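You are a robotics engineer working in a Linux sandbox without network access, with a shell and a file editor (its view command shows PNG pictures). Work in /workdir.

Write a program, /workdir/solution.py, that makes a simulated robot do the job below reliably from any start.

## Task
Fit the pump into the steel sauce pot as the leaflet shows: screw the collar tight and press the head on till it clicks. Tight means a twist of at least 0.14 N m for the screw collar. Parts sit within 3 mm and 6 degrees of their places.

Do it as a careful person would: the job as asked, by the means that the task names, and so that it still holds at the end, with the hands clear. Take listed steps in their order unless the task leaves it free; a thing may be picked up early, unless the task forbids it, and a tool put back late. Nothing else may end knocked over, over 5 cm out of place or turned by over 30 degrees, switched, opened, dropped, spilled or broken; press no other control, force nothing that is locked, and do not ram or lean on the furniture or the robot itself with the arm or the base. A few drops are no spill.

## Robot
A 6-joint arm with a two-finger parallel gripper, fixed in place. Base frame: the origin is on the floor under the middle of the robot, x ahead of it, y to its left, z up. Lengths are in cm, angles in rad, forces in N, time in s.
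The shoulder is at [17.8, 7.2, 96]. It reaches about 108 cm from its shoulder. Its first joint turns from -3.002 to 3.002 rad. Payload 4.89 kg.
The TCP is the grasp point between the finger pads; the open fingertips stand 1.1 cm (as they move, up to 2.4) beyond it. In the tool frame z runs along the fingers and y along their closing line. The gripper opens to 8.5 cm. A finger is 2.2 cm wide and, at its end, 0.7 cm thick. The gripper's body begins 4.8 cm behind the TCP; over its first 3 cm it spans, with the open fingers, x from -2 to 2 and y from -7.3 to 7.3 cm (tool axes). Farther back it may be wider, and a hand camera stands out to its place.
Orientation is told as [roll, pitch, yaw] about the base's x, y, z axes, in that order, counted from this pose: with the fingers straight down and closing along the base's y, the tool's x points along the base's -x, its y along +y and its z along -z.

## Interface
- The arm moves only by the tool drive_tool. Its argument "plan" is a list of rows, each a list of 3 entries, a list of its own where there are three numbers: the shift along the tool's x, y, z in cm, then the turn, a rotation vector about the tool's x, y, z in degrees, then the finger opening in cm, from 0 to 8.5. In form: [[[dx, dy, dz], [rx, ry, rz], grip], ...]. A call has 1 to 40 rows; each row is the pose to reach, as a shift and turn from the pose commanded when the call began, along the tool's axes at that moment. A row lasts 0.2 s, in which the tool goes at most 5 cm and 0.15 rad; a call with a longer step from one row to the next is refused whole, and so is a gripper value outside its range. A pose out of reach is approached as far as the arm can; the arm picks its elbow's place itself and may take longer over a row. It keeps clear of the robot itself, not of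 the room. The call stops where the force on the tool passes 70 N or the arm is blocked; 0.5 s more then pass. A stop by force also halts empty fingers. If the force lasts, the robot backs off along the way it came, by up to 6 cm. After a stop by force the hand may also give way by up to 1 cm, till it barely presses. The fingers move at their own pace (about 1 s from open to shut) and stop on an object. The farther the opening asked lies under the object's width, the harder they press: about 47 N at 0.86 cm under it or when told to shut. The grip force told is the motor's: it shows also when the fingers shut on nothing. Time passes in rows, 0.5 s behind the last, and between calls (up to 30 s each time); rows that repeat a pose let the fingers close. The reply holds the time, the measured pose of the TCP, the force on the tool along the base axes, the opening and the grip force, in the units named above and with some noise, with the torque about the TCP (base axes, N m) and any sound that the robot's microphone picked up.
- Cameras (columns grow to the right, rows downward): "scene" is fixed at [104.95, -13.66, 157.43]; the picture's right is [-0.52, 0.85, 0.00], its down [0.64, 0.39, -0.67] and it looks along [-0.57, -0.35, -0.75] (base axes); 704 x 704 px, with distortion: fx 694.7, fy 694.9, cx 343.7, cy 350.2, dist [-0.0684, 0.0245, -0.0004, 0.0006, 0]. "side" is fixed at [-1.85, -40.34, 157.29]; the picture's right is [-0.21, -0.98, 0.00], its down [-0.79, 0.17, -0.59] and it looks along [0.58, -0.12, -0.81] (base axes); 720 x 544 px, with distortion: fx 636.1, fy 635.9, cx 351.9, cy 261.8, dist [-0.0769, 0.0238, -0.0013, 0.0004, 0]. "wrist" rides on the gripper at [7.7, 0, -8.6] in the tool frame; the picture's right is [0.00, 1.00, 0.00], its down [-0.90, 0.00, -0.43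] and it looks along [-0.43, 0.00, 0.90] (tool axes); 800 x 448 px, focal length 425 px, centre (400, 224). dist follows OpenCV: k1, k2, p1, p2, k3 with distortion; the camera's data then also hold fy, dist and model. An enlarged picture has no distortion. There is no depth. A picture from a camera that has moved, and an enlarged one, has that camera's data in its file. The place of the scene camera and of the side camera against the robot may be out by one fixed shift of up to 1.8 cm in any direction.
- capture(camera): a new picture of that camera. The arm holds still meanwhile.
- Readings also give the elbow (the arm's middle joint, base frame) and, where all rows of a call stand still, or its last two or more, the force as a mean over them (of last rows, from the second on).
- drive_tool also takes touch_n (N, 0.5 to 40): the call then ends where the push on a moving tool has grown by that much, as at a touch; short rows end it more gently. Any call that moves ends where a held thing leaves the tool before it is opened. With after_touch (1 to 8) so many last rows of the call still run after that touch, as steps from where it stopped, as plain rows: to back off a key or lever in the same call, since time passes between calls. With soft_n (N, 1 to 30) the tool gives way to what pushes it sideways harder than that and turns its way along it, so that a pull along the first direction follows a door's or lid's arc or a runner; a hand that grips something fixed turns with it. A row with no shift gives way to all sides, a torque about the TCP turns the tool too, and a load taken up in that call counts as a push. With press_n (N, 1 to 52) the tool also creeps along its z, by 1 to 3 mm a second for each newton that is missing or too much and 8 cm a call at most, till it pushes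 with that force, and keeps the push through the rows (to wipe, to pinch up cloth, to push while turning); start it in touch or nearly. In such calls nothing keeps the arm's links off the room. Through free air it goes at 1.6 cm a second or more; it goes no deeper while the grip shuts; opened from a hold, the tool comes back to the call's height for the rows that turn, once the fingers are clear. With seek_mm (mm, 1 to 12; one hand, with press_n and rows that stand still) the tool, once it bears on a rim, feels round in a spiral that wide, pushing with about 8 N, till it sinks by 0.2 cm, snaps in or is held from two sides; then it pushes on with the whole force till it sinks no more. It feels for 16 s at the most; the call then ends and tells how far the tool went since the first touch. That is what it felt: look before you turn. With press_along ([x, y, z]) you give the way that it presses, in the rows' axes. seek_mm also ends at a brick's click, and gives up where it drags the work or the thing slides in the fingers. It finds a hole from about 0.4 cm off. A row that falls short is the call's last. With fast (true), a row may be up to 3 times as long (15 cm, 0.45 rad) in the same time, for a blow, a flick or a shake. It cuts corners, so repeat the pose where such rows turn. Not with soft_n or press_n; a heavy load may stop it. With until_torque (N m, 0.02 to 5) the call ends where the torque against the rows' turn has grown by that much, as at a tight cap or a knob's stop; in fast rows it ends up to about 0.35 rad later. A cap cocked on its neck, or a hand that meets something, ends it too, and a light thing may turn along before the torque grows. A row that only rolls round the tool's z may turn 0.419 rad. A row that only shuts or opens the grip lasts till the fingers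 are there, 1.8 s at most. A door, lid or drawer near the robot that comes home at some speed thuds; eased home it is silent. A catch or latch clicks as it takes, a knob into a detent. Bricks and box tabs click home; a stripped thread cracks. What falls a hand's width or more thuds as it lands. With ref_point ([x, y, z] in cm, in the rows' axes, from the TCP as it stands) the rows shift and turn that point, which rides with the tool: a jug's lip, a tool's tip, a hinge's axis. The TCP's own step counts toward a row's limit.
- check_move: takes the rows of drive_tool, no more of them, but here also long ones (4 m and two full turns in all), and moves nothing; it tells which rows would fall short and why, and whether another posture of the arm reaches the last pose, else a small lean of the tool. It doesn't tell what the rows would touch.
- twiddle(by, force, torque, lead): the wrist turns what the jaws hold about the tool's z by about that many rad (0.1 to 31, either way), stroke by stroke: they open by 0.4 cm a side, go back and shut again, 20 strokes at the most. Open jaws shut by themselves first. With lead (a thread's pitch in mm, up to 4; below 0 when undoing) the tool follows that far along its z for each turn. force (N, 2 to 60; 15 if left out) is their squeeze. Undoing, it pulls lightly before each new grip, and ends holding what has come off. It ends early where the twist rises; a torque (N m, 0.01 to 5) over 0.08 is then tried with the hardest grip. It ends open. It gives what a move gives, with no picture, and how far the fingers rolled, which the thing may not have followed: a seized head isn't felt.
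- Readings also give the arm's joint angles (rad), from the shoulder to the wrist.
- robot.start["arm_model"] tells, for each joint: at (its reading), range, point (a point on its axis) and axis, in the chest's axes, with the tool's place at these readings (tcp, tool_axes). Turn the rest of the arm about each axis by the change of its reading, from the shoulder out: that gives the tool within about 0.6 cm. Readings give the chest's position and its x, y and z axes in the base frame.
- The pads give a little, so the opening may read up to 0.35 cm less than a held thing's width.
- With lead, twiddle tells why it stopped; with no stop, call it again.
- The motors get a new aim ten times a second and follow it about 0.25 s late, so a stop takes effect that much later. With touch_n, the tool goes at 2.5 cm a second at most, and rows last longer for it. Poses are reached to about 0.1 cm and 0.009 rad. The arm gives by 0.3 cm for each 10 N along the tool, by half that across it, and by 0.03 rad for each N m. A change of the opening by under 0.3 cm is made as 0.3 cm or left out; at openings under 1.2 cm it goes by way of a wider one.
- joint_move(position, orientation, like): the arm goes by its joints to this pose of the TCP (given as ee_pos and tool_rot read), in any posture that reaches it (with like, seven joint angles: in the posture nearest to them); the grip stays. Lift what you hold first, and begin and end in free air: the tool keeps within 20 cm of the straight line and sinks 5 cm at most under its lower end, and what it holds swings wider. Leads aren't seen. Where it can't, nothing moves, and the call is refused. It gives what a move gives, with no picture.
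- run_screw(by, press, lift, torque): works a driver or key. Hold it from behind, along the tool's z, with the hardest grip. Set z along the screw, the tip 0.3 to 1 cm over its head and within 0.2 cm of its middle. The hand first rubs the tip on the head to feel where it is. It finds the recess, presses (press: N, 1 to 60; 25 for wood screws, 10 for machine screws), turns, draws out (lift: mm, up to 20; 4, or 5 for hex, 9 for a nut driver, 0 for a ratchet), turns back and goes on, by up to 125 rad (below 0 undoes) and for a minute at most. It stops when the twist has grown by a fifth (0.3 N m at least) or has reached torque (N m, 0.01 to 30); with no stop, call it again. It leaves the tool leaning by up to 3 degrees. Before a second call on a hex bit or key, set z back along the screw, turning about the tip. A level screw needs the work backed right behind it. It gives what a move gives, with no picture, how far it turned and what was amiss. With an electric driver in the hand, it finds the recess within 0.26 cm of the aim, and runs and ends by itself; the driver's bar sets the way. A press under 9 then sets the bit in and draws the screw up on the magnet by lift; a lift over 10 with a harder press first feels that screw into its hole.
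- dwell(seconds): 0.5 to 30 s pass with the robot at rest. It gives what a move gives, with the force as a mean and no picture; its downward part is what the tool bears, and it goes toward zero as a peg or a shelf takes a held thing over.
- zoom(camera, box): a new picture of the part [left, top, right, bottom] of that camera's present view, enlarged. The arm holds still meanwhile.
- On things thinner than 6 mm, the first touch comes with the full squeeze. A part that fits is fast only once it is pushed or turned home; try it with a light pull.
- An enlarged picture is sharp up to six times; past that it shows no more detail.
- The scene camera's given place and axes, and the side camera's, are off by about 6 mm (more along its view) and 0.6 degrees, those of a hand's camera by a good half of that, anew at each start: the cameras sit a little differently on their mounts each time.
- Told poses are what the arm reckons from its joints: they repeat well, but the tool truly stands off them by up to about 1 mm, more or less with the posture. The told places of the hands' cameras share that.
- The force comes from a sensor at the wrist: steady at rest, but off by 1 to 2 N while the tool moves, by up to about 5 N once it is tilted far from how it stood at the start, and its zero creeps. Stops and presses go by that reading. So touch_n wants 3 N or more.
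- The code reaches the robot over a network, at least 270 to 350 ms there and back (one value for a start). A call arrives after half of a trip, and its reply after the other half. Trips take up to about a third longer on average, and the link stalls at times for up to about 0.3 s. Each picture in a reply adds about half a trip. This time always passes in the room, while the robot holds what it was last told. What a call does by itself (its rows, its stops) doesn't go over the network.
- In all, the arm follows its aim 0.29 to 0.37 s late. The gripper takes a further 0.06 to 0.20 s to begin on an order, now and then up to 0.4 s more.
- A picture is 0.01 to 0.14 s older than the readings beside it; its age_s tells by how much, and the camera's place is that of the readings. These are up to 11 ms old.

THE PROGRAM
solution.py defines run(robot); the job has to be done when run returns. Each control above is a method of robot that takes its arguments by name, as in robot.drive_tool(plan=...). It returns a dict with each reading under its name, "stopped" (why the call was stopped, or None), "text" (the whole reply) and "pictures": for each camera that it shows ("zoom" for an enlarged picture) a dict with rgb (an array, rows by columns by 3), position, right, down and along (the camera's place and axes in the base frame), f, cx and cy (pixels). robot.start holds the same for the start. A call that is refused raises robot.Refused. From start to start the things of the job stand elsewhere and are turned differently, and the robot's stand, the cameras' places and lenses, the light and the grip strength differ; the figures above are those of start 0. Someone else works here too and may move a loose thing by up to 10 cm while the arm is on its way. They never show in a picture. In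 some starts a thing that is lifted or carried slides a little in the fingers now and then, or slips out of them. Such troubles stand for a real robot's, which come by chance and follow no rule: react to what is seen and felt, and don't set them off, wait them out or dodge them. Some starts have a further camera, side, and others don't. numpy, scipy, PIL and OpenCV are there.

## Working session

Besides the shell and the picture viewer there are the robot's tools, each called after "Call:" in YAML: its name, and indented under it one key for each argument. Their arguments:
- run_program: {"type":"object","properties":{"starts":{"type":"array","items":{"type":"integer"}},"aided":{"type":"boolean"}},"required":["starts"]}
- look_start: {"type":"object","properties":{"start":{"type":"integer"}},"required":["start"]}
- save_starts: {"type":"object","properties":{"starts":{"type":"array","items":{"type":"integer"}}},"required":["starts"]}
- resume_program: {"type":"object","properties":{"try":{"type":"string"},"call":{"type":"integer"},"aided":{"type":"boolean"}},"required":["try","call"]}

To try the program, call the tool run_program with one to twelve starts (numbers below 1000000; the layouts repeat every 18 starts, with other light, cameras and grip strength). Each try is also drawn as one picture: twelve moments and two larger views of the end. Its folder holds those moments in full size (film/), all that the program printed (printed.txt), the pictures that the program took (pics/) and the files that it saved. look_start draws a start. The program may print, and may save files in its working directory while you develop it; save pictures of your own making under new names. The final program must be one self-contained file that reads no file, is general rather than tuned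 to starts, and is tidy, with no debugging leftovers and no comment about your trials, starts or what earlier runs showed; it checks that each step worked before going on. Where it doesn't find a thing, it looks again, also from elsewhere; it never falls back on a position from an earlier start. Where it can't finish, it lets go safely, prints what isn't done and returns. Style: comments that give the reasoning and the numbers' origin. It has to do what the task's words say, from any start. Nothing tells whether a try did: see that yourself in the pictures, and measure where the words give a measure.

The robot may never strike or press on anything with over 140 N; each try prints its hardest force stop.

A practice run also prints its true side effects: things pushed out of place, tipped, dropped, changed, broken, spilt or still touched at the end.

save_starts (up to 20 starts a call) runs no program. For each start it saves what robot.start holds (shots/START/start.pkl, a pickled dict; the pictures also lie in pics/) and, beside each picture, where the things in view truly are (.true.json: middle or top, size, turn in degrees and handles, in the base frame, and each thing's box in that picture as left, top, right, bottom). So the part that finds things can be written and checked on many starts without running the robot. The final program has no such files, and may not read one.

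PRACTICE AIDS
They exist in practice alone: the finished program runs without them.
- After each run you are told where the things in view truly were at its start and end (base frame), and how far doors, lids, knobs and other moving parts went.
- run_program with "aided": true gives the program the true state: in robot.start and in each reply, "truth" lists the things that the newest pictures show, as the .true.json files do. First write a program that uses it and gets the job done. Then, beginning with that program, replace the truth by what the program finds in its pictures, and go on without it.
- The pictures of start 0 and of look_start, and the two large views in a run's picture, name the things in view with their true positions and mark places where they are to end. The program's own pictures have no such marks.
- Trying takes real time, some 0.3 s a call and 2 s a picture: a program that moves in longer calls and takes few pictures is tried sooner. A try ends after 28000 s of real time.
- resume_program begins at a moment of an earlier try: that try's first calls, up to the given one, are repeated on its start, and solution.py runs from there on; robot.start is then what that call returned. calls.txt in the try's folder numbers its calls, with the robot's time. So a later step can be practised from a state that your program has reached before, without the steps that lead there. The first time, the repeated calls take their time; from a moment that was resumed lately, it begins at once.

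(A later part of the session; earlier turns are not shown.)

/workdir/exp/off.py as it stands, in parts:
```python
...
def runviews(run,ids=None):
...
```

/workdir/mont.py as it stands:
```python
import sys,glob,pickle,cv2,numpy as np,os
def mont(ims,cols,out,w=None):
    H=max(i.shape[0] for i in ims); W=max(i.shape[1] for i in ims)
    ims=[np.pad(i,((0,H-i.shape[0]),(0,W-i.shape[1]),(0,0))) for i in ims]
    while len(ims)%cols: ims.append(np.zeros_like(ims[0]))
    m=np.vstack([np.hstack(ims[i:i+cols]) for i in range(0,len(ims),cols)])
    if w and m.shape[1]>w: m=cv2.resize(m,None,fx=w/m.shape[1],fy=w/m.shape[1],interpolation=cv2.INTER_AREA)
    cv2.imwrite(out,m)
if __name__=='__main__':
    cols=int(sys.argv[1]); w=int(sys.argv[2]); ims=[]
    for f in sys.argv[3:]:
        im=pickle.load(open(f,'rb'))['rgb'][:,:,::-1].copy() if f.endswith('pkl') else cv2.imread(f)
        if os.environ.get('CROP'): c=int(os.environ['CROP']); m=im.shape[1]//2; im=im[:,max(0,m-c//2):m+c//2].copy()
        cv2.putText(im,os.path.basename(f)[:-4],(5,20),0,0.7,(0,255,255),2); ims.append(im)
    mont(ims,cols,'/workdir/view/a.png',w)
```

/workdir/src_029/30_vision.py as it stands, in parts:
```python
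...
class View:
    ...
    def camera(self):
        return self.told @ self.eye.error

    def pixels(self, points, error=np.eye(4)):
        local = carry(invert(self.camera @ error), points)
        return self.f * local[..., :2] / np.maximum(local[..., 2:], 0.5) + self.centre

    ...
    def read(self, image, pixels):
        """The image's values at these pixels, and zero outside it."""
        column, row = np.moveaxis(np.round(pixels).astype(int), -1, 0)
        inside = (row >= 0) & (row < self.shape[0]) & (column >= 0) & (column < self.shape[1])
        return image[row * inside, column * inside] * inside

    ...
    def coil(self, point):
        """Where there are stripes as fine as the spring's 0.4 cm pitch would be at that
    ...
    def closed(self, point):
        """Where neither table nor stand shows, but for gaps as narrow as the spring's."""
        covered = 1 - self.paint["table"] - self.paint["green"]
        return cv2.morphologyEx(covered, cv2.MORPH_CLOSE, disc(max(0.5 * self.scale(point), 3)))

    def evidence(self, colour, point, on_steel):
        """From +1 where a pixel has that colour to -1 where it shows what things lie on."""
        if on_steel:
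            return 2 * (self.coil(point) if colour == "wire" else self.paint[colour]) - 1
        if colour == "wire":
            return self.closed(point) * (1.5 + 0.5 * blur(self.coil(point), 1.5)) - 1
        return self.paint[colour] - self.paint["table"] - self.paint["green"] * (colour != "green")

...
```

```bash
cd /workdir && cat src/70_scout.py; cat exp/t45.py; cat exp/world.py
```

```text
# --------------------------------------------------------------------------------------
# Looking for things.
# --------------------------------------------------------------------------------------

# Camera places for a survey: azimuth from the work's middle, distance from the first joint,
# lean outward (rad). At 48 cm over the table each view spans about 90 x 45 cm.
SURVEY = [(0.0, 48, 0.3), (-0.33, 46, 0.3), (-0.25, 69, 0.3), (0.28, 69, 0.3), (0.35, 46, 0.3)]
WIDER_SURVEY = [(0.7, 50, 0.2), (0.5, 72, 0.4), (0.03, 73, 0.5), (0.0, 64, -0.1),
                (-0.5, 72, 0.4), (-0.7, 50, 0.2)]
# Round the pot: azimuth from the robot's side, slope, distance, and the picture's side.
CALIBRATION = [(2.5, 0.3, 20, -1), (1.5, 0.7, 29, 0), (0.5, 0.4, 21, 1),
               (-0.5, 0.7, 28, -1), (-1.5, 0.3, 20, 0), (-2.5, 0.6, 27, 1)]
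SURVEY_HEIGHT = 26            # over the shoulder: the fingers stay 10 cm over a leaflet
TABLE_BELOW_SHOULDER = 22     # about; the pot gives the table's height exactly
FOUND = 0.55                  # true poses meet 0.7 or more of their edges, wrong ones under 0.45
# How far a match on the map may be off: for a thing lying anyhow, and for one lying flat.
LOOSE = freedom((0.4, 0.4, 0.5), (0.1, 0.1, 0.12))
LEVEL = freedom((0.3, 0.3, 0), (0, 0, 0.06))


class Scout:
    """Keeps the room's picture of things true."""

    def __init__(self, room, start):
        self.room, self.hand, self.arm = room, room.hand, room.arm
        # The scene camera is aimed at the work; that tells where to begin.
        scene = camera_pose(start["pictures"]["scene"])
        drop = self.arm.shoulder[2] - TABLE_BELOW_SHOULDER - scene[2, 3]
        self.middle = scene[:3, 3] + scene[:3, 2] * drop / scene[2, 2]
        self.label = None

    def overviews(self, pattern):
        """Pictures, with an empty hand, from those places of the pattern that it can get to."""
        room, views = self.room, []
        for azimuth, distance, lean in pattern:
            azimuth += self.arm.out_from_shoulder(self.middle)[0]
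            place = self.arm.shoulder + distance * heading(azimuth) + SURVEY_HEIGHT * UP
            down, along = heading(azimuth, np.pi / 2 - lean), heading(azimuth, np.pi - lean)
            tool = frame_of_axes(down, along, place) @ invert(self.hand.eye.mount)
            if room.clearance(tool[None], OPEN)[0] > 1 and room.route(tool, OPEN) is not None:
                room.go(tool, OPEN)
                views.append(self.hand.view())
        return views

    def look(self, points, distance, preference, without=(), radius=None, **placing):
        tool = self.room.viewpoint(points, distance, preference, without, **placing)
        self.room.go(tool, None if self.hand.part else OPEN)
        if radius:
            return self.hand.view(np.mean(points, 0), radius)
        view = self.hand.view()
        self.room.clutter.carve(view, self.room.things())
        return view

    @staticmethod
    def anew(views, point, slope=0.5):
        """A preference for that slope and a direction 50 degrees from those of the views."""
        def cost(_, directions):
            apart = [angle_between(directions, view.camera[:3, 3] - point) for view in views]
            return (1.5 * abs(angle_between(directions, UP) - slope)
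                    + 3 * (0.9 - np.min(apart + [np.full(len(directions), 0.9)], 0)))
        return cost

    @staticmethod
    def from_side(azimuth, slope):
        """A preference for that direction, with the hand upright."""
        return lambda tools, directions: (3 * angle_between(directions, heading(azimuth, slope))
                                          + tilt_of(tools))

    def chart(self, views):
        room = self.room
        room.clutter = Clutter(self.arm, room.table)
        for view in views:
            room.clutter.carve(view, room.things())

    def begin(self):
        """Survey the table, find the pot, and by it the table's height and the camera's error."""
        room, views = self.room, []
        room.rise(self.middle[2] + ALOFT)
        for pattern in (SURVEY, WIDER_SURVEY):
            views += self.overviews(pattern)
            self.hand.eye.learn_table(views)
            heights = self.middle[2] + POT_SHOULDER + np.arange(-8.0, 9.0)
            for foot in find_pots(views, heights, self.middle, 55)[:3]:
                room.table, room.pot.pose = foot[2], shift(foot)
                self.chart(views)
                if self.calibrate(views):
                    return self.take_stock(views)
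        raise Setback("the pot wasn't found")

    def calibrate(self, overviews):
        """The pot's rims from all round, near and far and in all parts of the picture, fix both
        its place and the camera's mount (said to be out by 3 mm and 0.4 degrees), to 0.3 mm."""
        room, eye, pot = self.room, self.hand.eye, self.room.pot
        top = pot.pose[:3, 3] + NECK_TOP * UP
        inward = self.arm.out_from_shoulder(top)[0] + np.pi
        views = []
        for azimuth, slope, distance, side in CALIBRATION:
            preference = self.from_side(inward + azimuth, slope)
            views.append(self.look(top[None], distance, preference, [pot], side=side))
        fit = Fit(pot, pot.pose, views, freedom((0.5, 0.5, 0.8)), reach=1.5,
                  lens=freedom([0.35] * 3, [0.007] * 3))
        if fit.quality < FOUND:
            return False
        eye.error = eye.error @ fit.error
        room.table, pot.pose = fit.pose[2, 3], fit.pose
        self.label = find_label([(view, pot.pose[:3, 3]) for view in views])[0]
        self.chart(overviews + views)
        return True

    def take_stock(self, views):
        """Find the leaflet, the stand and the loose parts in overviews, the plainest first."""
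        room = self.room
        barrel, spring, plunger, collar, head = room.parts
        loose = [part for part in (collar, head, barrel, plunger, spring)
                 if not part.fitted and part is not self.hand.part]
        for thing in [room.leaflet, room.stand] + loose:
            thing.pose = None
        self.chart(views)
        foot = room.clutter.straight_foot(LEAFLET_WIDTH, room.pot.pose[:3, 3])
        fit = Fit(room.leaflet, foot, views, freedom((1, 1, 0), (0, 0, 0.04)), room.things(),
                  reach=2.5)
        if fit.quality > FOUND + 0.05:     # its print has edges everywhere
            room.leaflet.pose = fit.pose
        for _, poses in find(room.stand, views, room.table, self.on_table, room.things())[:1]:
            self.measure(room.stand, poses, views)
        self.chart(views)
        for part in loose:
            self.gather_leads(part, views)
        self.chart(views)

    def gather_leads(self, part, views):
        """Note up to three places worth a closer look. Glare can take the colour out of a part,
        so its edges count as well: for it if over half of them are met, else against it."""
        room, leads = self.room, []
        known = room.things(room.stand)
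        for score, poses in find(part, views, room.table, self.on_table, known)[:4]:
            fits = [Fit(part, pose, views, LEVEL, known) for pose in poses]
            fit = max(fits, key=lambda fit: fit.quality)
            score += fit.quality - 0.5 - self.unlikeliness(carry(fit.pose, part.middle))
            leads.append((score, fit.pose))
        leads.sort(key=lambda lead: -lead[0])
        part.leads = [pose for score, pose in leads[:3] if score > 0.3]
        part.pose = part.leads[0] if leads and leads[0][0] > FOUND else None

    def on_table(self, places):
        return self.room.clutter.table_inset(places) > -8

    def unlikeliness(self, place):
        """Against a find inside something else, or far from the pot among other people's work."""
        room = self.room
        inside = (room.clutter.within_large(place)
                  or room.distance(place[None], [room.stand])[0] < 0.3)
        return 0.5 * inside + 0.6 * ramp(norm((place - room.pot.centre)[:2]), 40, 75)

    def survey(self, wider):
        views = self.overviews(SURVEY + WIDER_SURVEY * wider)
        if not self.sight_pot(views):
            self.refind_pot(views)
        self.take_stock(views)

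    def measure(self, thing, guesses, views):
        """Take the best fit from these guesses as the thing's pose, if it is good enough."""
        room = self.room
        if thing is room.stand:
            # Its plate looks alike end for end; the posts tell.
            fit = weightiest(Fit(thing, guess @ spin(yaw), views, LEVEL, room.things(thing))
                             for guess in guesses for yaw in (0, np.pi))
        else:
            middle, stand = carry(guesses[0], thing.middle), room.stand
            # So does the collar's outline; the bore tells.
            if thing.name == "collar":
                guesses = guesses + [guess @ shift(2 * thing.middle) @ DOWN for guess in guesses]
            if stand.pose is not None and stand.distance(middle[None], stand.pose) < 3:
                guesses = guesses + [raised(guess, PLATE_TOP) for guess in guesses]
            fit = weightiest(self.settled(thing, guess, views) for guess in guesses)
            if FOUND - 0.2 < fit.quality < FOUND + 0.1:
                # It may be propped up on something, far from any rest. With so many guesses
                # a chance fit is likelier, so these have to be better.
                propped = weightiest(self.settled(thing, tip @ guess, views)
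                                     for guess in guesses[:4] for tip in tippings(0.5, 6, middle))
                fit = propped if propped.quality > FOUND + 0.1 else fit
        if fit.quality > FOUND:
            thing.pose = fit.pose
        return fit.quality > FOUND

    def settled(self, part, guess, views):
        """A loose part's fit from one guess; it counts for less if the part can't lie so."""
        room, others = self.room, self.room.things(part)
        fit = Fit(part, guess, views, LOOSE, others)
        for _ in range(2):
            if FOUND - 0.15 < fit.quality < 0.8:
                fit = weightiest([fit, Fit(part, fit.pose, views, LOOSE, others, reach=1.3)])
        # Most parts lie flat on the table, the stand or the pot, which is surer than any picture.
        for rest, level in itertools.product(part.rests, (0, PLATE_TOP, POT_SHOULDER)):
            flat = self.laid_flat(part, fit.pose, rest, room.table + level)
            if flat is not None:
                laid = Fit(part, flat, views, LEVEL, others, reach=0.5)
                if laid.quality > fit.quality - 0.1:
                    fit = laid
                    break
        # It neither floats nor is sunk into the table by more than a fit's error of 1.5 mm.
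        skin, middle = carry(fit.pose, part.skin), carry(fit.pose, [part.middle])
        height = skin[:, 2].min() - room.table
        afloat = min(height, room.distance(skin, [part]).min())
        fit.quality -= 0.3 * ramp(max(afloat, -height), 0.15, 0.7)
        # Nothing lies inside the pump; and the spring's outline also fits the plunger's piston.
        if any(other.distance(middle, other.pose)[0] < 0.2 for other in others
               if other is room.pot or other.fitted or other.name == "plunger"):
            fit.quality = 0.0
        return fit

    @staticmethod
    def laid_flat(thing, pose, rest, level):
        """The pose turned into that rest on that level; None if it is far from it."""
        down = -rest[2, :3]
        if thing.lathed:
            down = heading(np.arctan2(-pose[2, 1], -pose[2, 0]), angle_between(down, UP))
        centre = carry(pose, thing.middle)
        flat = shift(centre) @ aligning(pose[:3, :3] @ down, -UP) @ shift(-centre) @ pose
        lift = level - carry(flat, thing.corners)[:, 2].min()
        askew = angle_between(pose[:3, :3] @ down, -UP)
        return raised(flat, lift) if abs(lift) < 0.4 and askew * thing.size < 0.35 else None

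    def search_near(self, thing, place, views):
        """Candidates on the pot's shoulder if the place is up there, and else on the table
        within 13 cm: someone may have moved the thing by 10."""
        room = self.room

        def on_shoulder(places):
            return abs(norm((places - room.pot.centre)[:, :2]) - (POT_RADIUS - 1)) < 2.2

        def near(places):
            return norm((places - place)[:, :2]) < 13

        if place[2] > room.table + POT_SHOULDER:
            return find(thing, views, room.table + POT_SHOULDER, on_shoulder, (), on_steel=True)
        return find(thing, views, room.table, near, room.things(thing, room.stand))

    def examine(self, part, guess):
        """Measure a part from two sides, following it if it isn't where it was."""
        views = []
        for _ in range(4):
            centre = carry(guess, part.middle)
            views = views[-1:] + [self.look(part.landmarks(guess), 20 + part.size,
                                            self.anew(views[-1:], centre), [part])]
            found = (self.search_near(part, centre, views)
                     or self.search_near(part, centre, views[-1:]))
            if len(views) > 1 and any(self.measure(part, poses, views) for _, poses in found[:2]):
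                self.check_neighbours(part, views)
                for view in views:
                    self.room.clutter.carve(view, self.room.things())
                return True
            if found:
                guess = found[0][1][0]
            elif len(views) > 1:
                break
        part.pose = None
        return False

    def check_neighbours(self, part, views):
        """The fingers will pass close to what lies round the part, so measure that too."""
        room = self.room
        for thing in room.things(part, room.pot, room.leaflet):
            in_view = all(view.read(view.free, view.pixels(thing.centre)) for view in views)
            if in_view and norm(thing.centre - part.centre) < thing.size + 14 and not thing.fitted:
                if not self.measure(thing, [thing.pose], views):
                    any(self.measure(thing, poses, views)
                        for _, poses in self.search_near(thing, thing.centre, views)[:1])
        rim = carry(room.pot.pose, ring(POT_RADIUS, POT_SHOULDER))
        if any(view.read(view.free, view.pixels(rim)).mean() > 0.8 for view in views):
            if not self.sight_pot(views[-1:]) and not self.sight_pot(views[:1]):
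                self.refind_pot(views)

    def locate(self, part):
        """Where it was last, then the other likely places, then a new and a wider survey. A part
        that fell may have bounced anywhere, or have come to rest on the pot."""
        room = self.room
        for effort in range(3):
            if effort:
                self.survey(wider=effort > 1)
            # What was lost in the first lift lies right below. At rest, middles are under 3.8 cm.
            fell = part.pose is None or part.centre[2] > room.table + 3.8 + LIFT
            by_pot = part.pose is None or room.over_pot(part, 10)
            guesses = [] if fell else [part.pose]
            guesses += [lead for lead in part.leads if lead is not part.pose]
            if effort == 1 or (effort == 0 and fell and by_pot):
                guesses.append(raised(room.pot.pose, POT_SHOULDER))
            part.leads = []
            if any(self.examine(part, guess) for guess in guesses):
                return
        raise Setback(f"the {part.name} wasn't found")

    def sight_pot(self, views, within=1.5):
        """Measure the pot; True if it stands within so far of where it did."""
        room = self.room
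        fit = Fit(room.pot, room.pot.pose, views, freedom((0.3, 0.3, 0)), room.things(room.pot))
        if fit.quality < FOUND - 0.1 or norm((fit.pose - room.pot.pose)[:3, 3]) > within:
            return False
        room.place_pot(fit.pose)
        return True

    def refind_pot(self, views):
        """The pot has been moved: look for it in these views, then from high above."""
        room = self.room
        old = room.pot.pose
        for _ in range(3):
            for foot in find_pots(views, [room.table + POT_SHOULDER], old[:3, 3], 22)[:2]:
                room.place_pot(shift(foot))
                if self.sight_pot(views[-2:]):
                    return
            room.place_pot(old)
            top = old[:3, 3] + POT_SHOULDER * UP
            views = [self.look(top[None], 36, self.anew(views[-1:], top, 0.3), room.pump)]
        raise Setback("the pot is gone from its place")

    def measure_label(self):
        """The label's direction, seen from its front or else from nearer its ends."""
        pot, sightings = self.room.pot, []
        for aside in (0, 0.8, -0.8, 0.4, -0.4):
            azimuth = self.label + aside
            outward = heading(azimuth + np.array([-0.6, 0, 0.6]))
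            wall = carry(pot.pose, (POT_RADIUS + 0.3) * outward + LABEL_HEIGHTS.mean() * UP)
            view = self.look(wall, 25, self.from_side(azimuth, 0.9))
            if not self.sight_pot([view]):
                self.refind_pot([view])
                sightings = []
                continue
            sightings.append((view, pot.pose[:3, 3]))
            self.label, sure = find_label(sightings)
            if sure:
                return
        raise Setback("the pot's label wasn't found")
from world import *
eye,V,st=runviews('046_start7222',[1,2,3,4,5]); T=[]
for i in range(1,6):
    v=V[i]; p=v.pixels(np.array([62.4,-26.8,74.8])); print(i,p.round(),v.read(v.free,p))
    if v.read(v.free,p):
        M=np.array([[3,0,150-3*p[0]],[0,3,150-3*p[1]]])
        T.append(np.hstack([cv2.warpAffine(a,M,(300,300)) for a in (v.rgb,*[np.uint8(255*np.clip(v.paint[k],0,1))[...,None].repeat(3,2) for k in('wire','table')])]))
cv2.imwrite('../view/a.png',np.vstack(T)[...,::-1])
from off import *
class FakeRobot:
    def __init__(s,start): s.start=start
def world(L):
    """Room of layout L with things placed from the survey pictures and snapped to the truth."""
    S=pickle.load(open(f'/workdir/shots/{L}/start.pkl','rb')); hand=Hand(FakeRobot(S)); room=Room(hand); sc=Scout(room,S)
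    eye,views=survey(L); room.table=74.0
    f=f'/workdir/exp/cache{L}.pkl'
    if not os.path.exists(f):
        t=true(L,'pot'); room.pot.pose=shift([*t['centre'][:2],74.0]); sc.chart(views); hand.eye=eye
        on=lambda p: room.clutter.table_inset(p)>-2.5
        c=find(room.stand,views,74.0,on,room.things())[0][1]
        room.stand.pose=max((Fit(room.stand,g@spin(y),views,LEVEL) for g in c for y in (0,np.pi)),key=lambda f:f.weight).pose
        for p in room.parts:
            t=true(L,p.name); ctr=np.array(t['centre']); mid=(p.corners.max(0)+p.corners.min(0))/2
            if p.name=='barrel' or t['tilt']>30:
                c=find(p,views,74.0,lambda q:norm(q-ctr)<5,room.things(room.stand))[0][1]
                c=[g for g in c if abs(g[2,2])<.5][0]; g=Fit(p,c,views,LOOSE).pose
                az=np.arctan2(g[1,2],g[0,2]); g=aligning(UP,heading(az,np.radians({84:84.4,95:94.8}.get(t['tilt'],t['tilt']))))
            else: g=spin(np.radians(t['yaw']-90) if 'yaw' in t else np.radians(t['turn']-90))
            g=shift(ctr-carry(g,mid))@g
            low=carry(g,p.corners)[:,2].min()
            if abs(low-74)<.15: g=raised(g,74-low)
            p.pose=g
        pickle.dump({t.name:t.pose for t in room.things()},open(f,'wb'))
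    for k,v in pickle.load(open(f,'rb')).items():
        for t in (room.pot,room.stand,*room.parts):
            if t.name==k: t.pose=v
    sc.chart(views); f=Fit(room.leaflet, room.clutter.straight_foot(42, room.pot.pose[:3, 3]), views, freedom((1, 1, 0), (0, 0, 0.04)), room.things(), reach=2.5); room.leaflet.pose=f.pose
    sc.chart(views); sc.label=np.radians([v for k,v in true(L,'pot').items() if k in('yaw','turn')][0]-90)
    hand.pose=views[-1].tool; hand.joints=hand.arm.joints(hand.pose)
    return room,sc,Planner(room),views
```

```bash
cd /workdir/exp && cat off.py; cat > t45.py <<'E'
from world import *
eye,V,st=runviews('046_start7222',[1,2,3,4,5]); T=[]
P=np.array([62.4,-26.8,74.8])
for i in range(1,6):
    v=V[i]; p=v.pixels(P); print(i,p.round(),v.read(v.free,p))
    if v.read(v.free,p):
        M=np.array([[3,0,150-3*p[0]],[0,3,150-3*p[1]]])
        below=np.r_[v.camera[:2,3],75]
        T.append(np.hstack([cv2.warpAffine(a,M,(300,300)) for a in (v.rgb,*[np.uint8(255*np.clip(k,0,1))[...,None].repeat(3,2) for k in(v.coil(below),v.closed(below),(v.evidence('wire',below,False)+1)/2)])]))
cv2.imwrite('../view/a.png',np.vstack(T)[...,::-1])
E
python3 t45.py
```

```text
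import sys,glob,pickle,time,os
sys.path.insert(0,'/workdir')
for f in sorted(glob.glob('/workdir/src/[1-7]*.py')): exec(compile(open(f).read(),f,'exec'))
from mont import mont
np.set_printoptions(precision=2,suppress=True,linewidth=200,legacy='1.25')
TRUTH=pickle.load(open('/workdir/truth18.pkl','rb'))
def load(files):
    ps=[pickle.load(open(f,'rb')) for f in files]; eye=Eye(ps[0],ps[0]['tool'])
    return eye,[View(eye,p,p['tool'],p.get('width',8.5)) for p in ps]
def survey(L):
    eye,views=load(sorted(glob.glob(f'/workdir/runs/01[01]_start{36+L}/*survey.pkl'))); eye.learn_table(views); return eye,views
def draw(view,things,im=None,col=(0,255,0)):
    im=view.rgb[:,:,::-1].copy() if im is None else im
    for t,p in things:
        m=view.mask(t.hulls(p)); cs,_=cv2.findContours(m,cv2.RETR_EXTERNAL,cv2.CHAIN_APPROX_NONE); cv2.drawContours(im,cs,-1,col,1)
    return im
def true(L,name): return [v for k,v in TRUTH[L].items() if name in k][0]

def runviews(run,ids=None):
    st=pickle.load(open(f'/workdir/runs/{run}/state.pkl','rb')); V={}; eye=None
    for f in sorted(glob.glob(f'/workdir/runs/{run}/v*.pkl')):
        n=int(f[-7:-4])
        if eye is not None and ids is not None and n not in ids: continue
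        p=pickle.load(open(f,'rb')); p['rgb']=cv2.imdecode(p['rgb'],1)
        if eye is None: eye=Eye(p,p['tool']); eye.error=st['error']; eye.table_tone=st['tone']
        V[n]=View(eye,p,p['tool'],p['width'],p['hidden']); V[n].n=n; V[n].truth=p['truth']
    return eye,V,st
THINGS={t.name:t for t in (make_pot(),make_stand(),*make_parts())}
def others_of(rec):
    import copy; out=[]
    for n,p in rec['others']: t=copy.copy(THINGS[n]); t.pose=p; out.append(t)
    return out
def overlay(v,thing,pose,others=(),size=400,held=False):
    c=carry(pose,thing.middle); s=size/(2.6*thing.size*v.scale(c)); m=v.pixels(c)
    M=np.array([[s,0,size/2-s*m[0]],[0,s,size/2-s*m[1]]]); im=cv2.warpAffine(v.rgb[:,:,::-1].copy(),M,(size,size),flags=cv2.INTER_CUBIC)
    pts,_=edges_of(v,thing,pose,others,v.past_fingers if held else v.free)
    for q in v.pixels(pts)*s+M[:,2]: cv2.circle(im,(int(round(q[0])),int(round(q[1]))),1,(0,255,0),-1)
    cv2.putText(im,f'{getattr(v,"n","")} {thing.name}',(3,14),0,.5,(0,255,255),1); return im
1 [725. 130.] True
2 [898.   7.] False
3 [ 934. -236.] False
4 [594.  -6.] False
5 [533. 225.] True
```

View /workdir/view/a.png

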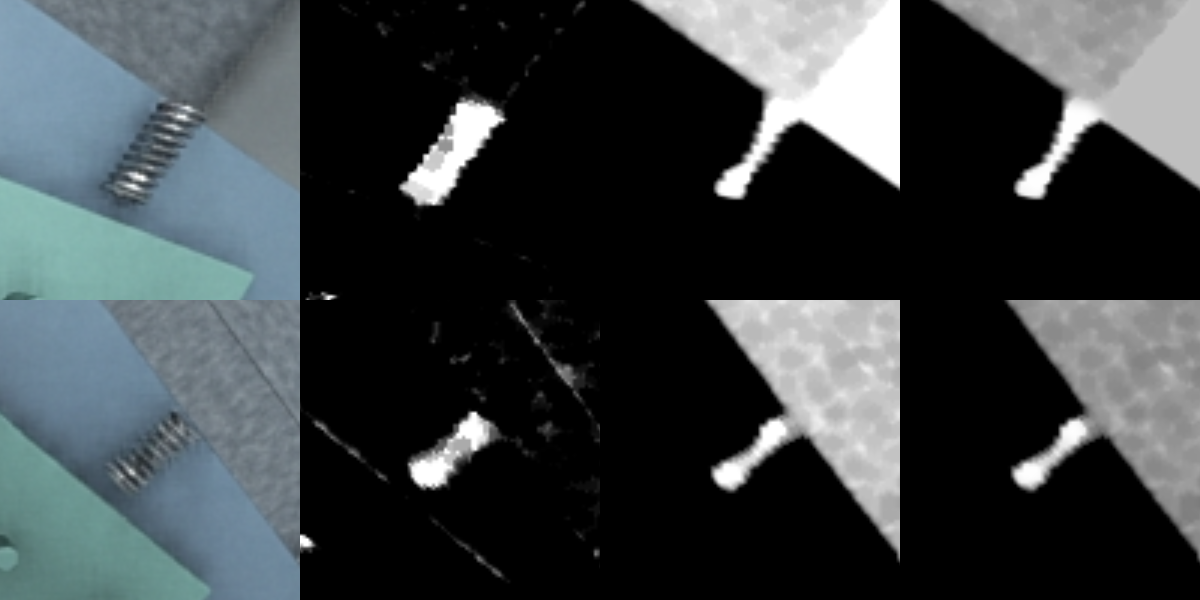

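```bash
cd /workdir && ls -d runs/*/ | wc -l; for d in runs/*/; do [ -f $d/v005.pkl ] && [ -f $d/state.pkl ] && echo -n "$(basename $d) "; done; echo; cat exp/dev.py; ls runs/043_start7222 | head; ls runs/043_start7222/pics | head -14; nproc; df -h /workdir | tail -1
```

```text
177
013_start8 015_start0 015_start13 015_start4 015_start5 015_start8 015_start9 018_start1 018_start10 018_start11 018_start12 018_start13 018_start14 018_start15 018_start2 018_start3 018_start4 018_start6 018_start7 019_start10 019_start15 019_start16 019_start17 019_start6 019_start7 020_start6 021_start10 022_start7 023_start100 023_start101 023_start102 023_start103 023_start104 023_start105 023_start106 023_start107 023_start108 023_start109 023_start110 023_start111 024_start112 024_start113 024_start114 024_start115 024_start116 024_start117 024_start118 024_start119 025_start120 025_start121 025_start122 025_start123 025_start124 025_start125 025_start126 025_start127 025_start128 025_start129 025_start130 025_start131 026_start132 026_start133 026_start134 026_start135 026_start136 026_start137 026_start138 026_start139 027_start137 028_start140 028_start141 028_start142 028_start143 028_start144 028_start145 028_start146 028_start147 028_start148 028_start149 031_start3602 033_start3602 034_start3602 035_start3602 039_start20000 039_start20001 039_start20007 039_start20008 039_start20010 039_start20012 039_start20016 039_start3609 040_start3602 041_start30000 041_start30001 041_start30002 041_start30003 041_start30004 041_start30005 041_start30006 041_start30007 041_start30008 041_start30009 041_start30010 041_start30011 046_start7222 

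# ======================= development hooks (not in the final program) =======================
import pickle, time, traceback
np.set_printoptions(precision=2, suppress=True, linewidth=200, legacy='1.25')
_log = open('log.txt', 'w'); _st = dict(clock=0, n=0, truth=None, depth=0, calls=0, job=None)
def log(*a): print(f"[{_st['clock']:.0f}s c{_st['calls']}]" + ' ' * _st['depth'], *a, file=_log, flush=True)
def _short(v):
    if isinstance(v, Thing): return v.name
    if isinstance(v, np.ndarray) and v.shape == (4, 4): return f"<{v[:3,3]} tilt{np.degrees(angle_between(v[:3,2],UP)):.1f} yaw{np.degrees(np.arctan2(v[1,0],v[0,0])):.0f}>"
    if isinstance(v, (bool, np.bool_, int, str)) or v is None: return str(v)
    if isinstance(v, float): return f'{v:.2f}'
    if isinstance(v, np.ndarray) and v.size <= 3: return str(v)
    if isinstance(v, tuple) and len(v) < 5: return '(' + ','.join(map(_short, v)) + ')'
    return '.'
def _trace(cls, *names):
    for name in names:
        if not hasattr(cls, name): continue
        def make(f, name):
            def g(self, *a, **k):
                log('>', name, *map(_short, a)); _st['depth'] += 1; t = time.process_time()
                try:
                    r = f(self, *a, **k)
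                    if r is not None or time.process_time() - t > 3: log('=', _short(r), f'cpu{time.process_time()-t:.0f}')
                    return r
                except Exception as e:
                    if not getattr(e, 'told', 0): e.told = 1; log('!!', repr(e)); print(f"c{_st['calls']} {str(e).replace('the ', '')[:32]}", end='; ')
                    raise
                finally: _st['depth'] -= 1
            return g
        setattr(cls, name, make(getattr(cls, name), name))
_trace(Scout, 'begin', 'calibrate', 'take_stock', 'survey', 'examine', 'locate', 'refind_pot', 'measure_label', 'check_neighbours')
_trace(Job, 'fit', 'fetch', 'take', 'lay_down', 'insert', 'sight', 'press', 'press_flat', 'inspect', 'confirm', 'tighten', 'aim_spout', 'back_off', 'let_go', 'measure_hold', 'spring_inside', 'slide_clear', 'wring')
_trace(Planner, 'pick', 'laying')
_fit = Fit.__init__
def _fit_init(self, thing, guess, views, free, *a, **k):
    _fit(self, thing, guess, views, free, *a, **k)
    mid = (thing.corners.max(0) + thing.corners.min(0)) / 2; err = ''
    for t in getattr(views[-1], 'truth', None) or []:
        if thing.name in t['name']: err = f"TRUE err {carry(self.pose, mid) - t['centre']} tilt {t['tilt']}"
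    log(f'fit {thing.name} v{[v.n for v in views]} q{self.quality:.2f} w{self.weight:.0f}', _short(self.pose), 'moved', carry(self.pose, thing.middle) - carry(guess, thing.middle), err, ('lens ' + str(self.error[:3, 3]) + str(np.degrees(turn_of(self.error)))) if self.lens.size else '')
    _st.setdefault('fits', []).append(dict(name=thing.name, guess=guess, pose=self.pose, views=[v.n for v in views], free=free, q=self.quality, pivot=self.pivot, held=self.held, others=[(o.name, o.pose) for o in self.others]))
Fit.__init__ = _fit_init
_find = find
def find(thing, views, *a, **k):
    r = _find(thing, views, *a, **k); log('find', thing.name, [v.n for v in views], [(round(float(s), 2), len(p), carry(p[0], thing.middle).round(1).tolist()) for s, p in r[:3]]); return r
_view = View.__init__
def _view_init(self, eye, picture, tool, opening, hidden=()):
    _view(self, eye, picture, tool, opening, hidden); _st['n'] += 1; self.n = _st['n']; self.truth = _st['truth']
    p = dict(picture, tool=tool, width=opening, truth=self.truth, hidden=hidden); p['rgb'] = cv2.imencode('.png', picture['rgb'])[1]
    pickle.dump(p, open(f'v{self.n:03d}.pkl', 'wb'))
View.__init__ = _view_init
_DROP = 0
_rng = np.random.default_rng(); _when = {}
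def _inject(robot, name, k):
    h = _st['job'] and _st['job'].hand
    if not _DROP or name != 'drive_tool' or not h or not h.part or len(k) > 1 or len(k['plan']) < 6: return
    n = _when.setdefault(h.part.name, [int(_rng.choice([0, 0, 0, 1, 1])) if _rng.random() < _DROP else -1]); n[0] -= 1
    if n[0] != -1: return
    at = int(_rng.integers(1, len(k['plan']))); plan = (k['plan'] + k['plan'][-1:] * 5)[:at + 4]
    robot.drive_tool(plan=[[a, b, g if i < at else h.held_width + 1.0] for i, (a, b, g) in enumerate(plan)]); _st['calls'] += 1
    r = robot.drive_tool(plan=[[[0, 0, 0], [0, 0, 0], float(h.order)]] * 2); r['stopped'] = 'INJECTED DROP'; return r
class _Robot:
    def __init__(self, robot): self._r = robot; self.start = robot.start; self.Refused = robot.Refused
    def __getattr__(self, name):
        def call(**k):
            if _st['calls'] > 900: raise RuntimeError('too many calls')
            r = _inject(self._r, name, k) or getattr(self._r, name)(**k); _st['calls'] += 1
            if 'pictures' in r and r['pictures']: _st['truth'] = r.get('truth')
            if 'clock' in r: _st['clock'] = r['clock']
            if name == 'drive_tool' and (len(k) > 1 or r['stopped'] or r.get('heard') or len(k['plan']) <= 3 and 'mean force' in r and abs(r['mean force'][2]) > 3):
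                log('drive', len(k['plan']), {a: round(b, 2) for a, b in k.items() if a != 'plan'}, r['ee_pos'], 'F', r.get('mean force', r['ft_force']), 'Mz', r['ft_torque'][2], 'w', r['gripper_width'], 'q7', r['joint angles'][6], r.get('heard') or '', (r['stopped'] or '')[:90])
            if 'out of reach' in r.get('text',''): log('REACH', r['text'][:600].replace('\n',' '))
            return r
        return call
def run(robot):
    job = _st['job'] = Job(_Robot(robot))
    try: job.do()
    except Exception: log(traceback.format_exc()); print(traceback.format_exc()[-500:])
    pickle.dump(dict(fits=_st.get('fits'), error=job.hand.eye.error, tone=job.hand.eye.table_tone, mount=job.hand.eye.told_mount, table=job.room.table), open('state.pkl', 'wb'))
    print(f"end {_st['clock']:.0f}s pics {_st['n']} cpu {time.process_time():.0f}")

calls.txt
film
film.png
pics
printed.txt
solution.py
000_scene.json
000_scene.png
000_side.json
000_side.png
000_wrist.json
000_wrist.png
003_wrist.json
003_wrist.png
006_wrist.json
006_wrist.png
009_wrist.json
009_wrist.png
011_wrist.json
011_wrist.png
2
/dev/vda        252G   11G   71G  13% /
```

```bash
cd /workdir && cat src/50_room.py
```

```text
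# --------------------------------------------------------------------------------------
# The room: what stands where, and how much space that leaves.
# --------------------------------------------------------------------------------------

ALOFT = 36     # the tool's height over the table with the fingers 7 cm over the tallest thing


class Clutter:
    """All that isn't modelled (leaflets, other people's things, walls), as a height map of
    1 cm cells. A ray that ends on bare table has passed through empty space; whatever hides
    the table from every view is taken to be as tall as the rays allow."""

    SPAN = 120                         # round the shoulder: all that the hand can get to
    LEVELS = np.arange(0, 30, 2.0)     # the tallest thing on the table, a leaflet, is 26.5 cm

    def __init__(self, arm, table):
        self.arm, self.corner = arm, np.r_[arm.shoulder[:2] - self.SPAN, table]
        self.count = 2 * self.SPAN
        rows, columns = np.mgrid[:self.count, :self.count]
        self.cells = self.corner + np.stack([columns, rows, 0 * rows], -1)
        self.clear = np.zeros((len(self.LEVELS), self.count, self.count), bool)
        self.bare, self.doubted, self.seen = np.zeros((3, self.count, self.count), bool)
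        self.field = self.inset = None

    def carve(self, view, known):
        def on_map(mask, level=0):
            return view.plan(mask.astype(np.uint8), self.corner + level * UP, self.count, 1) > 0

        hulls = [hull for thing in known for hull in thing.hulls(thing.pose)]
        covered = cv2.dilate(view.mask(hulls), disc(5))       # the pot's wall mirrors the table
        table = ((blur(view.paint["table"], 1.5) > 0.5) & view.free) * (1 - covered)
        _, labels, sizes, _ = cv2.connectedComponentsWithStats(table)
        table *= sizes[labels, cv2.CC_STAT_AREA] > 3000       # not the leaflet's blue boxes
        modelled = cv2.dilate(covered, disc(17)) > table
        explained = np.maximum(table, modelled) * view.free
        explained = cv2.erode(cv2.morphologyEx(explained, cv2.MORPH_CLOSE, disc(7)), disc(5)) > 0
        # What lies behind a modelled thing stays unknown.
        telling = (cv2.erode(view.free.astype(np.uint8), disc(25), borderValue=0) > 0) & ~modelled
        self.bare |= on_map(table) & (unit(view.camera[:3, 3] - self.cells)[..., 2] > 0.45)
        self.doubted |= on_map(telling & ~explained)
        self.seen |= on_map(telling)
        for clear, level in zip(self.clear, self.LEVELS):
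            if self.corner[2] + level < view.camera[2, 3] - 3:
                clear |= on_map(explained & ~modelled, level)
        feet = fill(self.bare.shape, [(hull - self.corner)[:, :2] for hull in hulls])
        self.clear[0] |= cv2.dilate(feet, disc(3)) > 0
        self.field = self.inset = None

    def doubt(self, point):
        """No table was felt there."""
        self.doubted |= norm((self.cells - point)[..., :2]) < 8
        self.inset = None

    def sure_table(self):
        """The floor in the table's shade can have its tone, but not from every side. So this is
        the largest patch of bare cells that no view doubts."""
        patches, _ = ndimage.label(ndimage.binary_opening(self.bare & ~self.doubted, iterations=2))
        return patches == np.bincount(patches[patches > 0], minlength=2)[1:].argmax() + 1

    @staticmethod
    def inset_of(mask):
        """How far each cell lies inside the mask's convex hull."""
        hull = fill(mask.shape, [np.argwhere(mask)[:, ::-1]] if mask.any() else [])
        return ndimage.distance_transform_edt(hull) - ndimage.distance_transform_edt(1 - hull)

    def table_inset(self, points):
        """How far inside the table's edge the points lie."""
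        if self.inset is None:
            self.inset = self.inset_of(self.sure_table())
        return self.look_up(self.inset, (points - self.corner)[..., 1::-1])

    def within_large(self, point):
        """Whether the point lies in something over 9 cm wide; leaflets show pictures of parts."""
        hidden = ~self.clear[0] & self.seen & (self.inset_of(self.bare) > 0)
        large = ndimage.binary_opening(hidden, disc(9)).astype(float)
        return self.look_up(large, (point - self.corner)[None, 1::-1])[0] > 0.1

    def straight_foot(self, length, near):
        """Where the table best ends at a straight edge of that length, as seen from the robot:
        a pose in the edge's middle, with y toward what stands there."""
        hidden = (self.seen & ~self.clear[0]).astype(np.float32) - self.bare
        window = self.cells[:61, :61] - self.cells[30, 30]
        outward, best = self.arm.out_from_shoulder(near)[0], (-np.inf, None)
        for yaw in outward - np.pi / 2 + np.radians(np.arange(-90, 90, 2)):
            x, y, _ = np.moveaxis(carry(spin(-yaw), window), -1, 0)
            inside = (abs(x) < length / 2) & (abs(y - 2) < 2)
            around = (abs(x) < length / 2 + 3) & (abs(y - 0.5) < 3.5) & ~inside
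            scores = cv2.filter2D(hidden, -1, inside / inside.sum() - around / around.sum())
            scores[norm(self.cells - near) > length] = -np.inf
            if scores.max() > best[0]:
                best = scores.max(), shift(self.cells.reshape(-1, 3)[scores.argmax()]) @ spin(yaw)
        return best[1]

    @staticmethod
    def look_up(grid, indices):
        return ndimage.map_coordinates(grid, np.moveaxis(indices, -1, 0), order=1, mode="nearest")

    def distance(self, points):
        if self.field is None:
            inset = self.inset_of(ndimage.binary_opening(self.bare, iterations=2))
            height = np.where(self.clear[0], -1, (~self.clear * self.LEVELS[:, None, None]).max(0))
            # Narrow gaps between the pictures are taken to be like what lies next to them.
            gap, nearest = ndimage.distance_transform_edt(~self.seen, return_indices=True)
            beside = np.minimum(height, height[tuple(nearest)])
            height = np.where((inset > 0) & (gap < 10), beside, height)
            # Far beyond the table there may be a wall; between it and the robot there is floor.
            height[inset < -14] = 100
            azimuth, reach = self.arm.out_from_shoulder(self.cells)
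            sector, edge = (np.degrees(azimuth) // 2).astype(int), np.full(180, np.inf)
            sure, top = self.sure_table(), self.table_inset(self.cells) > 0
            np.minimum.at(edge, sector[sure], reach[sure])
            between = self.inset_of(top | (reach < 45)) > 0
            floor = ndimage.binary_erosion(between & (~top | (reach < edge[sector])))
            height[ndimage.binary_dilation(floor, disc(9))] = -1
            solid = np.arange(0, 60, 2.0)[:, None, None] <= height
            self.field = (ndimage.distance_transform_edt(~solid, (2, 1, 1))
                          - ndimage.distance_transform_edt(solid, (2, 1, 1)) - 0.5)
        return self.look_up(self.field, (points - self.corner)[..., ::-1] / [2, 1, 1])


class Room:
    def __init__(self, hand):
        self.hand, self.arm = hand, hand.arm
        self.pot, self.stand, self.leaflet = make_pot(), make_stand(), make_leaflet()
        self.parts = make_parts()
        self.pump = (self.pot, *self.parts)
        self.table = self.clutter = None

    def things(self, *without):
        """Those whose place is known, but for the held one and those named."""
        return [thing for thing in (self.stand, self.leaflet, *self.pump) if thing.pose is not None
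                and thing is not self.hand.part and thing not in without]

    def place_pot(self, pose):
        """What is fitted goes along with the pot."""
        for part in self.parts:
            if part.fitted:
                part.pose = shift((pose - self.pot.pose)[:3, 3]) @ part.pose
        self.pot.pose = pose

    def seat_of(self, part):
        return shift(self.pot.pose[:3, 3] + part.seat * UP)

    def over_pot(self, part, within=POT_RADIUS):
        return part.pose is not None and norm((part.centre - self.pot.centre)[:2]) < within

    def distance(self, points, without=()):
        """From the points to the modelled things, up to 10 cm."""
        nearest = np.full(points.shape[:-1], 10.0)
        for thing in self.things(*without):
            close = norm(points - thing.centre) < thing.size + 10
            nearest[close] = np.minimum(nearest[close], thing.distance(points[close], thing.pose))
        return nearest

    def clearance(self, tools, opening, without=(), load=None, flat=1.0):
        """The least gap (cm) round hand, arm and load (points in the tool frame) at each tool
        pose; -inf out of reach. The table is known best: the gap over it counts `flat` times."""
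        joints = self.arm.joints(tools)
        reached = np.isfinite(joints).all(-1)
        gaps = np.full(len(tools), -np.inf)
        tools, joints = tools[reached], joints[reached]
        fine, coarse = hand_points(round(float(opening), 1))
        fine = fine if load is None else np.r_[fine, load]
        least = np.full(len(tools), 10.0)
        # The coarse points lie 2.2 cm apart, so a thin stem may come 0.7 cm nearer than they tell.
        for points, slack in ((carry(tools, fine), 0), (carry(tools, coarse), 0.7),
                              (self.arm.links(joints), Arm.LINK_RADIUS)):
            around = [box.distance(points) - slack for box in Arm.BODY]
            if self.clutter and len(tools):
                around += [self.distance(points, without) - slack,
                           self.clutter.distance(points) - slack,
                           flat * (points[..., 2] - self.table - slack)]
            least = np.minimum(least, np.min(around, (0, 2), initial=10))
        gaps[reached] = least
        return gaps

    def load(self):
        hand = self.hand
        return carry(hand.hold, hand.part.corners[::6]) if hand.part else None

    def detours(self, ends):
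        """Joint angles to pass between two tool poses: none, then the two ends lifted and drawn
        in ever more, then by way of an upright hand high over the work. At last the first joint
        turns on its own, which takes the elbow round the robot's mast."""
        yield np.zeros((0, 6))
        inward = -heading(self.arm.out_from_shoulder(ends[:, :3, 3])[0])
        lifted = []
        for rise, pull in itertools.product((4, 8, 13, 19, 26, 35), (0, 0.4, 0.8)):
            lifts = np.maximum(ends[:, 2, 3].min() + rise - ends[:, 2, 3], rise / 3)
            lifted.append(self.arm.joints(shift(lifts[:, None] * (UP + pull * inward)) @ ends))
            yield lifted[-1]
        for first, last in lifted if self.pot.pose is not None else ():
            aloft = self.arm.joints(self.aloft(self.pot.centre))
            yield np.array([first, np.r_[aloft[:5], (first[5] + last[5]) / 2], last])
        first, last = self.arm.joints(ends)
        for base in (last[0], first[0], 0.8 * min(first[0], last[0], key=abs)):
            yield np.array([np.r_[base, first[1:]], np.r_[base, last[1:]]])

    def aloft(self, point):
        """An upright tool pose in that direction, over all that stands on the table."""
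        azimuth = self.arm.out_from_shoulder(point)[0]
        place = self.arm.shoulder + 50 * heading(azimuth)
        return shift(np.r_[place[:2], self.table + ALOFT]) @ spin(azimuth) @ DOWN

    def route(self, goal, opening):
        """Joint angles, close together, along the first clear way to the goal; None if there
        is none."""
        ends, best = np.array([self.hand.pose, goal]), (-np.inf, None)
        for between in self.detours(ends):
            stops = np.r_[[self.hand.joints], between, [self.arm.joints(goal)]]
            if not np.isfinite(stops).all():
                continue
            turns = abs(np.diff(stops, axis=0))
            counts = (turns.max(1) / 0.06 + turns[:, :3].max(1) / 0.025).astype(int) + 2
            path = np.concatenate([np.linspace(*leg) for leg in zip(stops, stops[1:], counts)])
            tools = self.arm.pose(path)
            gaps = self.clearance(tools, opening, load=self.load())
            gaps[~np.isfinite(gaps)] = 0 if len(between) else -1
            # 2 cm on the way; next to the ends no more than they have themselves.
            away = norm(tools[:, None, :3, 3] - ends[:, :3, 3])
            spare = (gaps - np.minimum((gaps[[0, -1]] - 0.25 + 0.15 * away).min(1), 2.0)).min()
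            if spare >= 0:
                return path
            best = max(best, (spare, path), key=lambda entry: entry[0])
        return best[1] if best[0] > -1.2 else None

    def go(self, goal, opening=None):
        hand = self.hand
        opening = min(hand.opening, OPEN) if opening is None else opening
        path = self.route(goal, max(opening, hand.opening))
        if path is None:
            raise Setback("there is no clear way for the arm")
        if not hand.part:
            hand.order = opening
        hand.sweep(path)

    def rise(self, height):
        """Straight up to that height; drawn in as well where the arm is too stretched for it."""
        pose = self.hand.pose
        inward = -heading(self.arm.out_from_shoulder(pose[:3, 3])[0])
        for pull in (0, 0.4, 0.8) if pose[2, 3] < height else ():
            goal = shift((height - pose[2, 3]) * (UP + pull * inward)) @ pose
            if np.isfinite(self.arm.joints(goal)).all():
                self.hand.line(goal)
                break

    def viewpoint(self, points, distance, preference, without=(), yaw=0.0, side=0):
        """A tool pose from which the camera sees the points, at about that distance.
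        preference(tools, directions from the points to the camera) gives each a cost;
        side puts the points in the picture's left (-1), middle or right (1)."""
        hand, target = self.hand, np.mean(points, 0)
        # The fingers fill the picture's lower third, and a held part its middle.
        aims = unit([[0.45 * each, -0.14, 1] for each in ((-1, 1) if hand.part else (side,))])
        grid = np.array(list(itertools.product(
            circle_steps(16), np.radians([-50, -35, -15, 0, 15, 30]), np.radians([-25, 0, 25]),
            (1, 1.3, 1.7), range(len(aims)))))
        tools = spin(yaw + grid[:, 0]) @ DOWN @ turn(np.c_[grid[:, 2], -grid[:, 1], 0 * grid[:, 0]])
        cameras = tools @ hand.eye.mount
        directions = -np.einsum("nij,nj->ni", cameras[:, :3, :3], aims[grid[:, 4].astype(int)])
        places = target + directions * distance * grid[:, 3:4]
        tools[:, :3, 3] = places - cameras[:, :3, 3]
        costs = (preference(tools, directions) + 1.2 * (grid[:, 3] - 1)
                 + 0.12 * abs(self.arm.joints(tools) - hand.joints).max(1))
        costs += hand.misgiving(tools)
        order = [k for k in np.argsort(costs) if np.isfinite(costs[k]) and directions[k, 2] > 0.45]
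        best = (np.inf, None)
        for first in range(0, len(order), 30):
            batch = order[first:first + 30]
            if costs[batch[0]] > best[0]:
                break
            opening = hand.opening if hand.part else OPEN
            gaps = self.clearance(tools[batch], opening, load=self.load())
            rays = (points[:, None] + np.linspace(0.08, 1, 16)[:, None]
                    * (places[batch][:, None, None] - points[:, None]))
            passes = np.minimum(self.distance(rays, without), self.clutter.distance(rays) + 1)
            hidden = (passes.min(-1) < 0.1).mean(1)
            totals = costs[batch] + 2 * hidden + 0.2 * ramp(-gaps, -4, -1.5)
            totals[gaps <= 1.5] = np.inf
            if totals.min() < best[0]:
                best = totals.min(), tools[batch[totals.argmin()]]
        if best[1] is None:
            raise Setback("there is no room for the camera")
        return best[1]

    def free_spots(self, part):
        """Two places on bare table to lay the part: roomy, well within reach, off the edge."""
        clutter = self.clutter
        cells = clutter.cells[clutter.sure_table()][::3]
        reach = self.arm.out_from_shoulder(cells)[1]
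        space = np.min([clutter.distance(cells + 2 * UP), 0.8 * clutter.table_inset(cells)]
                       + [thing.distance(cells + UP, thing.pose) for thing in self.things(part)], 0)
        merit = (np.minimum(space, 13) - 0.3 * np.maximum(abs(reach - 62) - 12, 0)
                 - 0.04 * norm(cells - part.centre))
        first = cells[merit.argmax()]
        return first, cells[(merit - 100 * (norm(cells - first) < 9)).argmax()]
```

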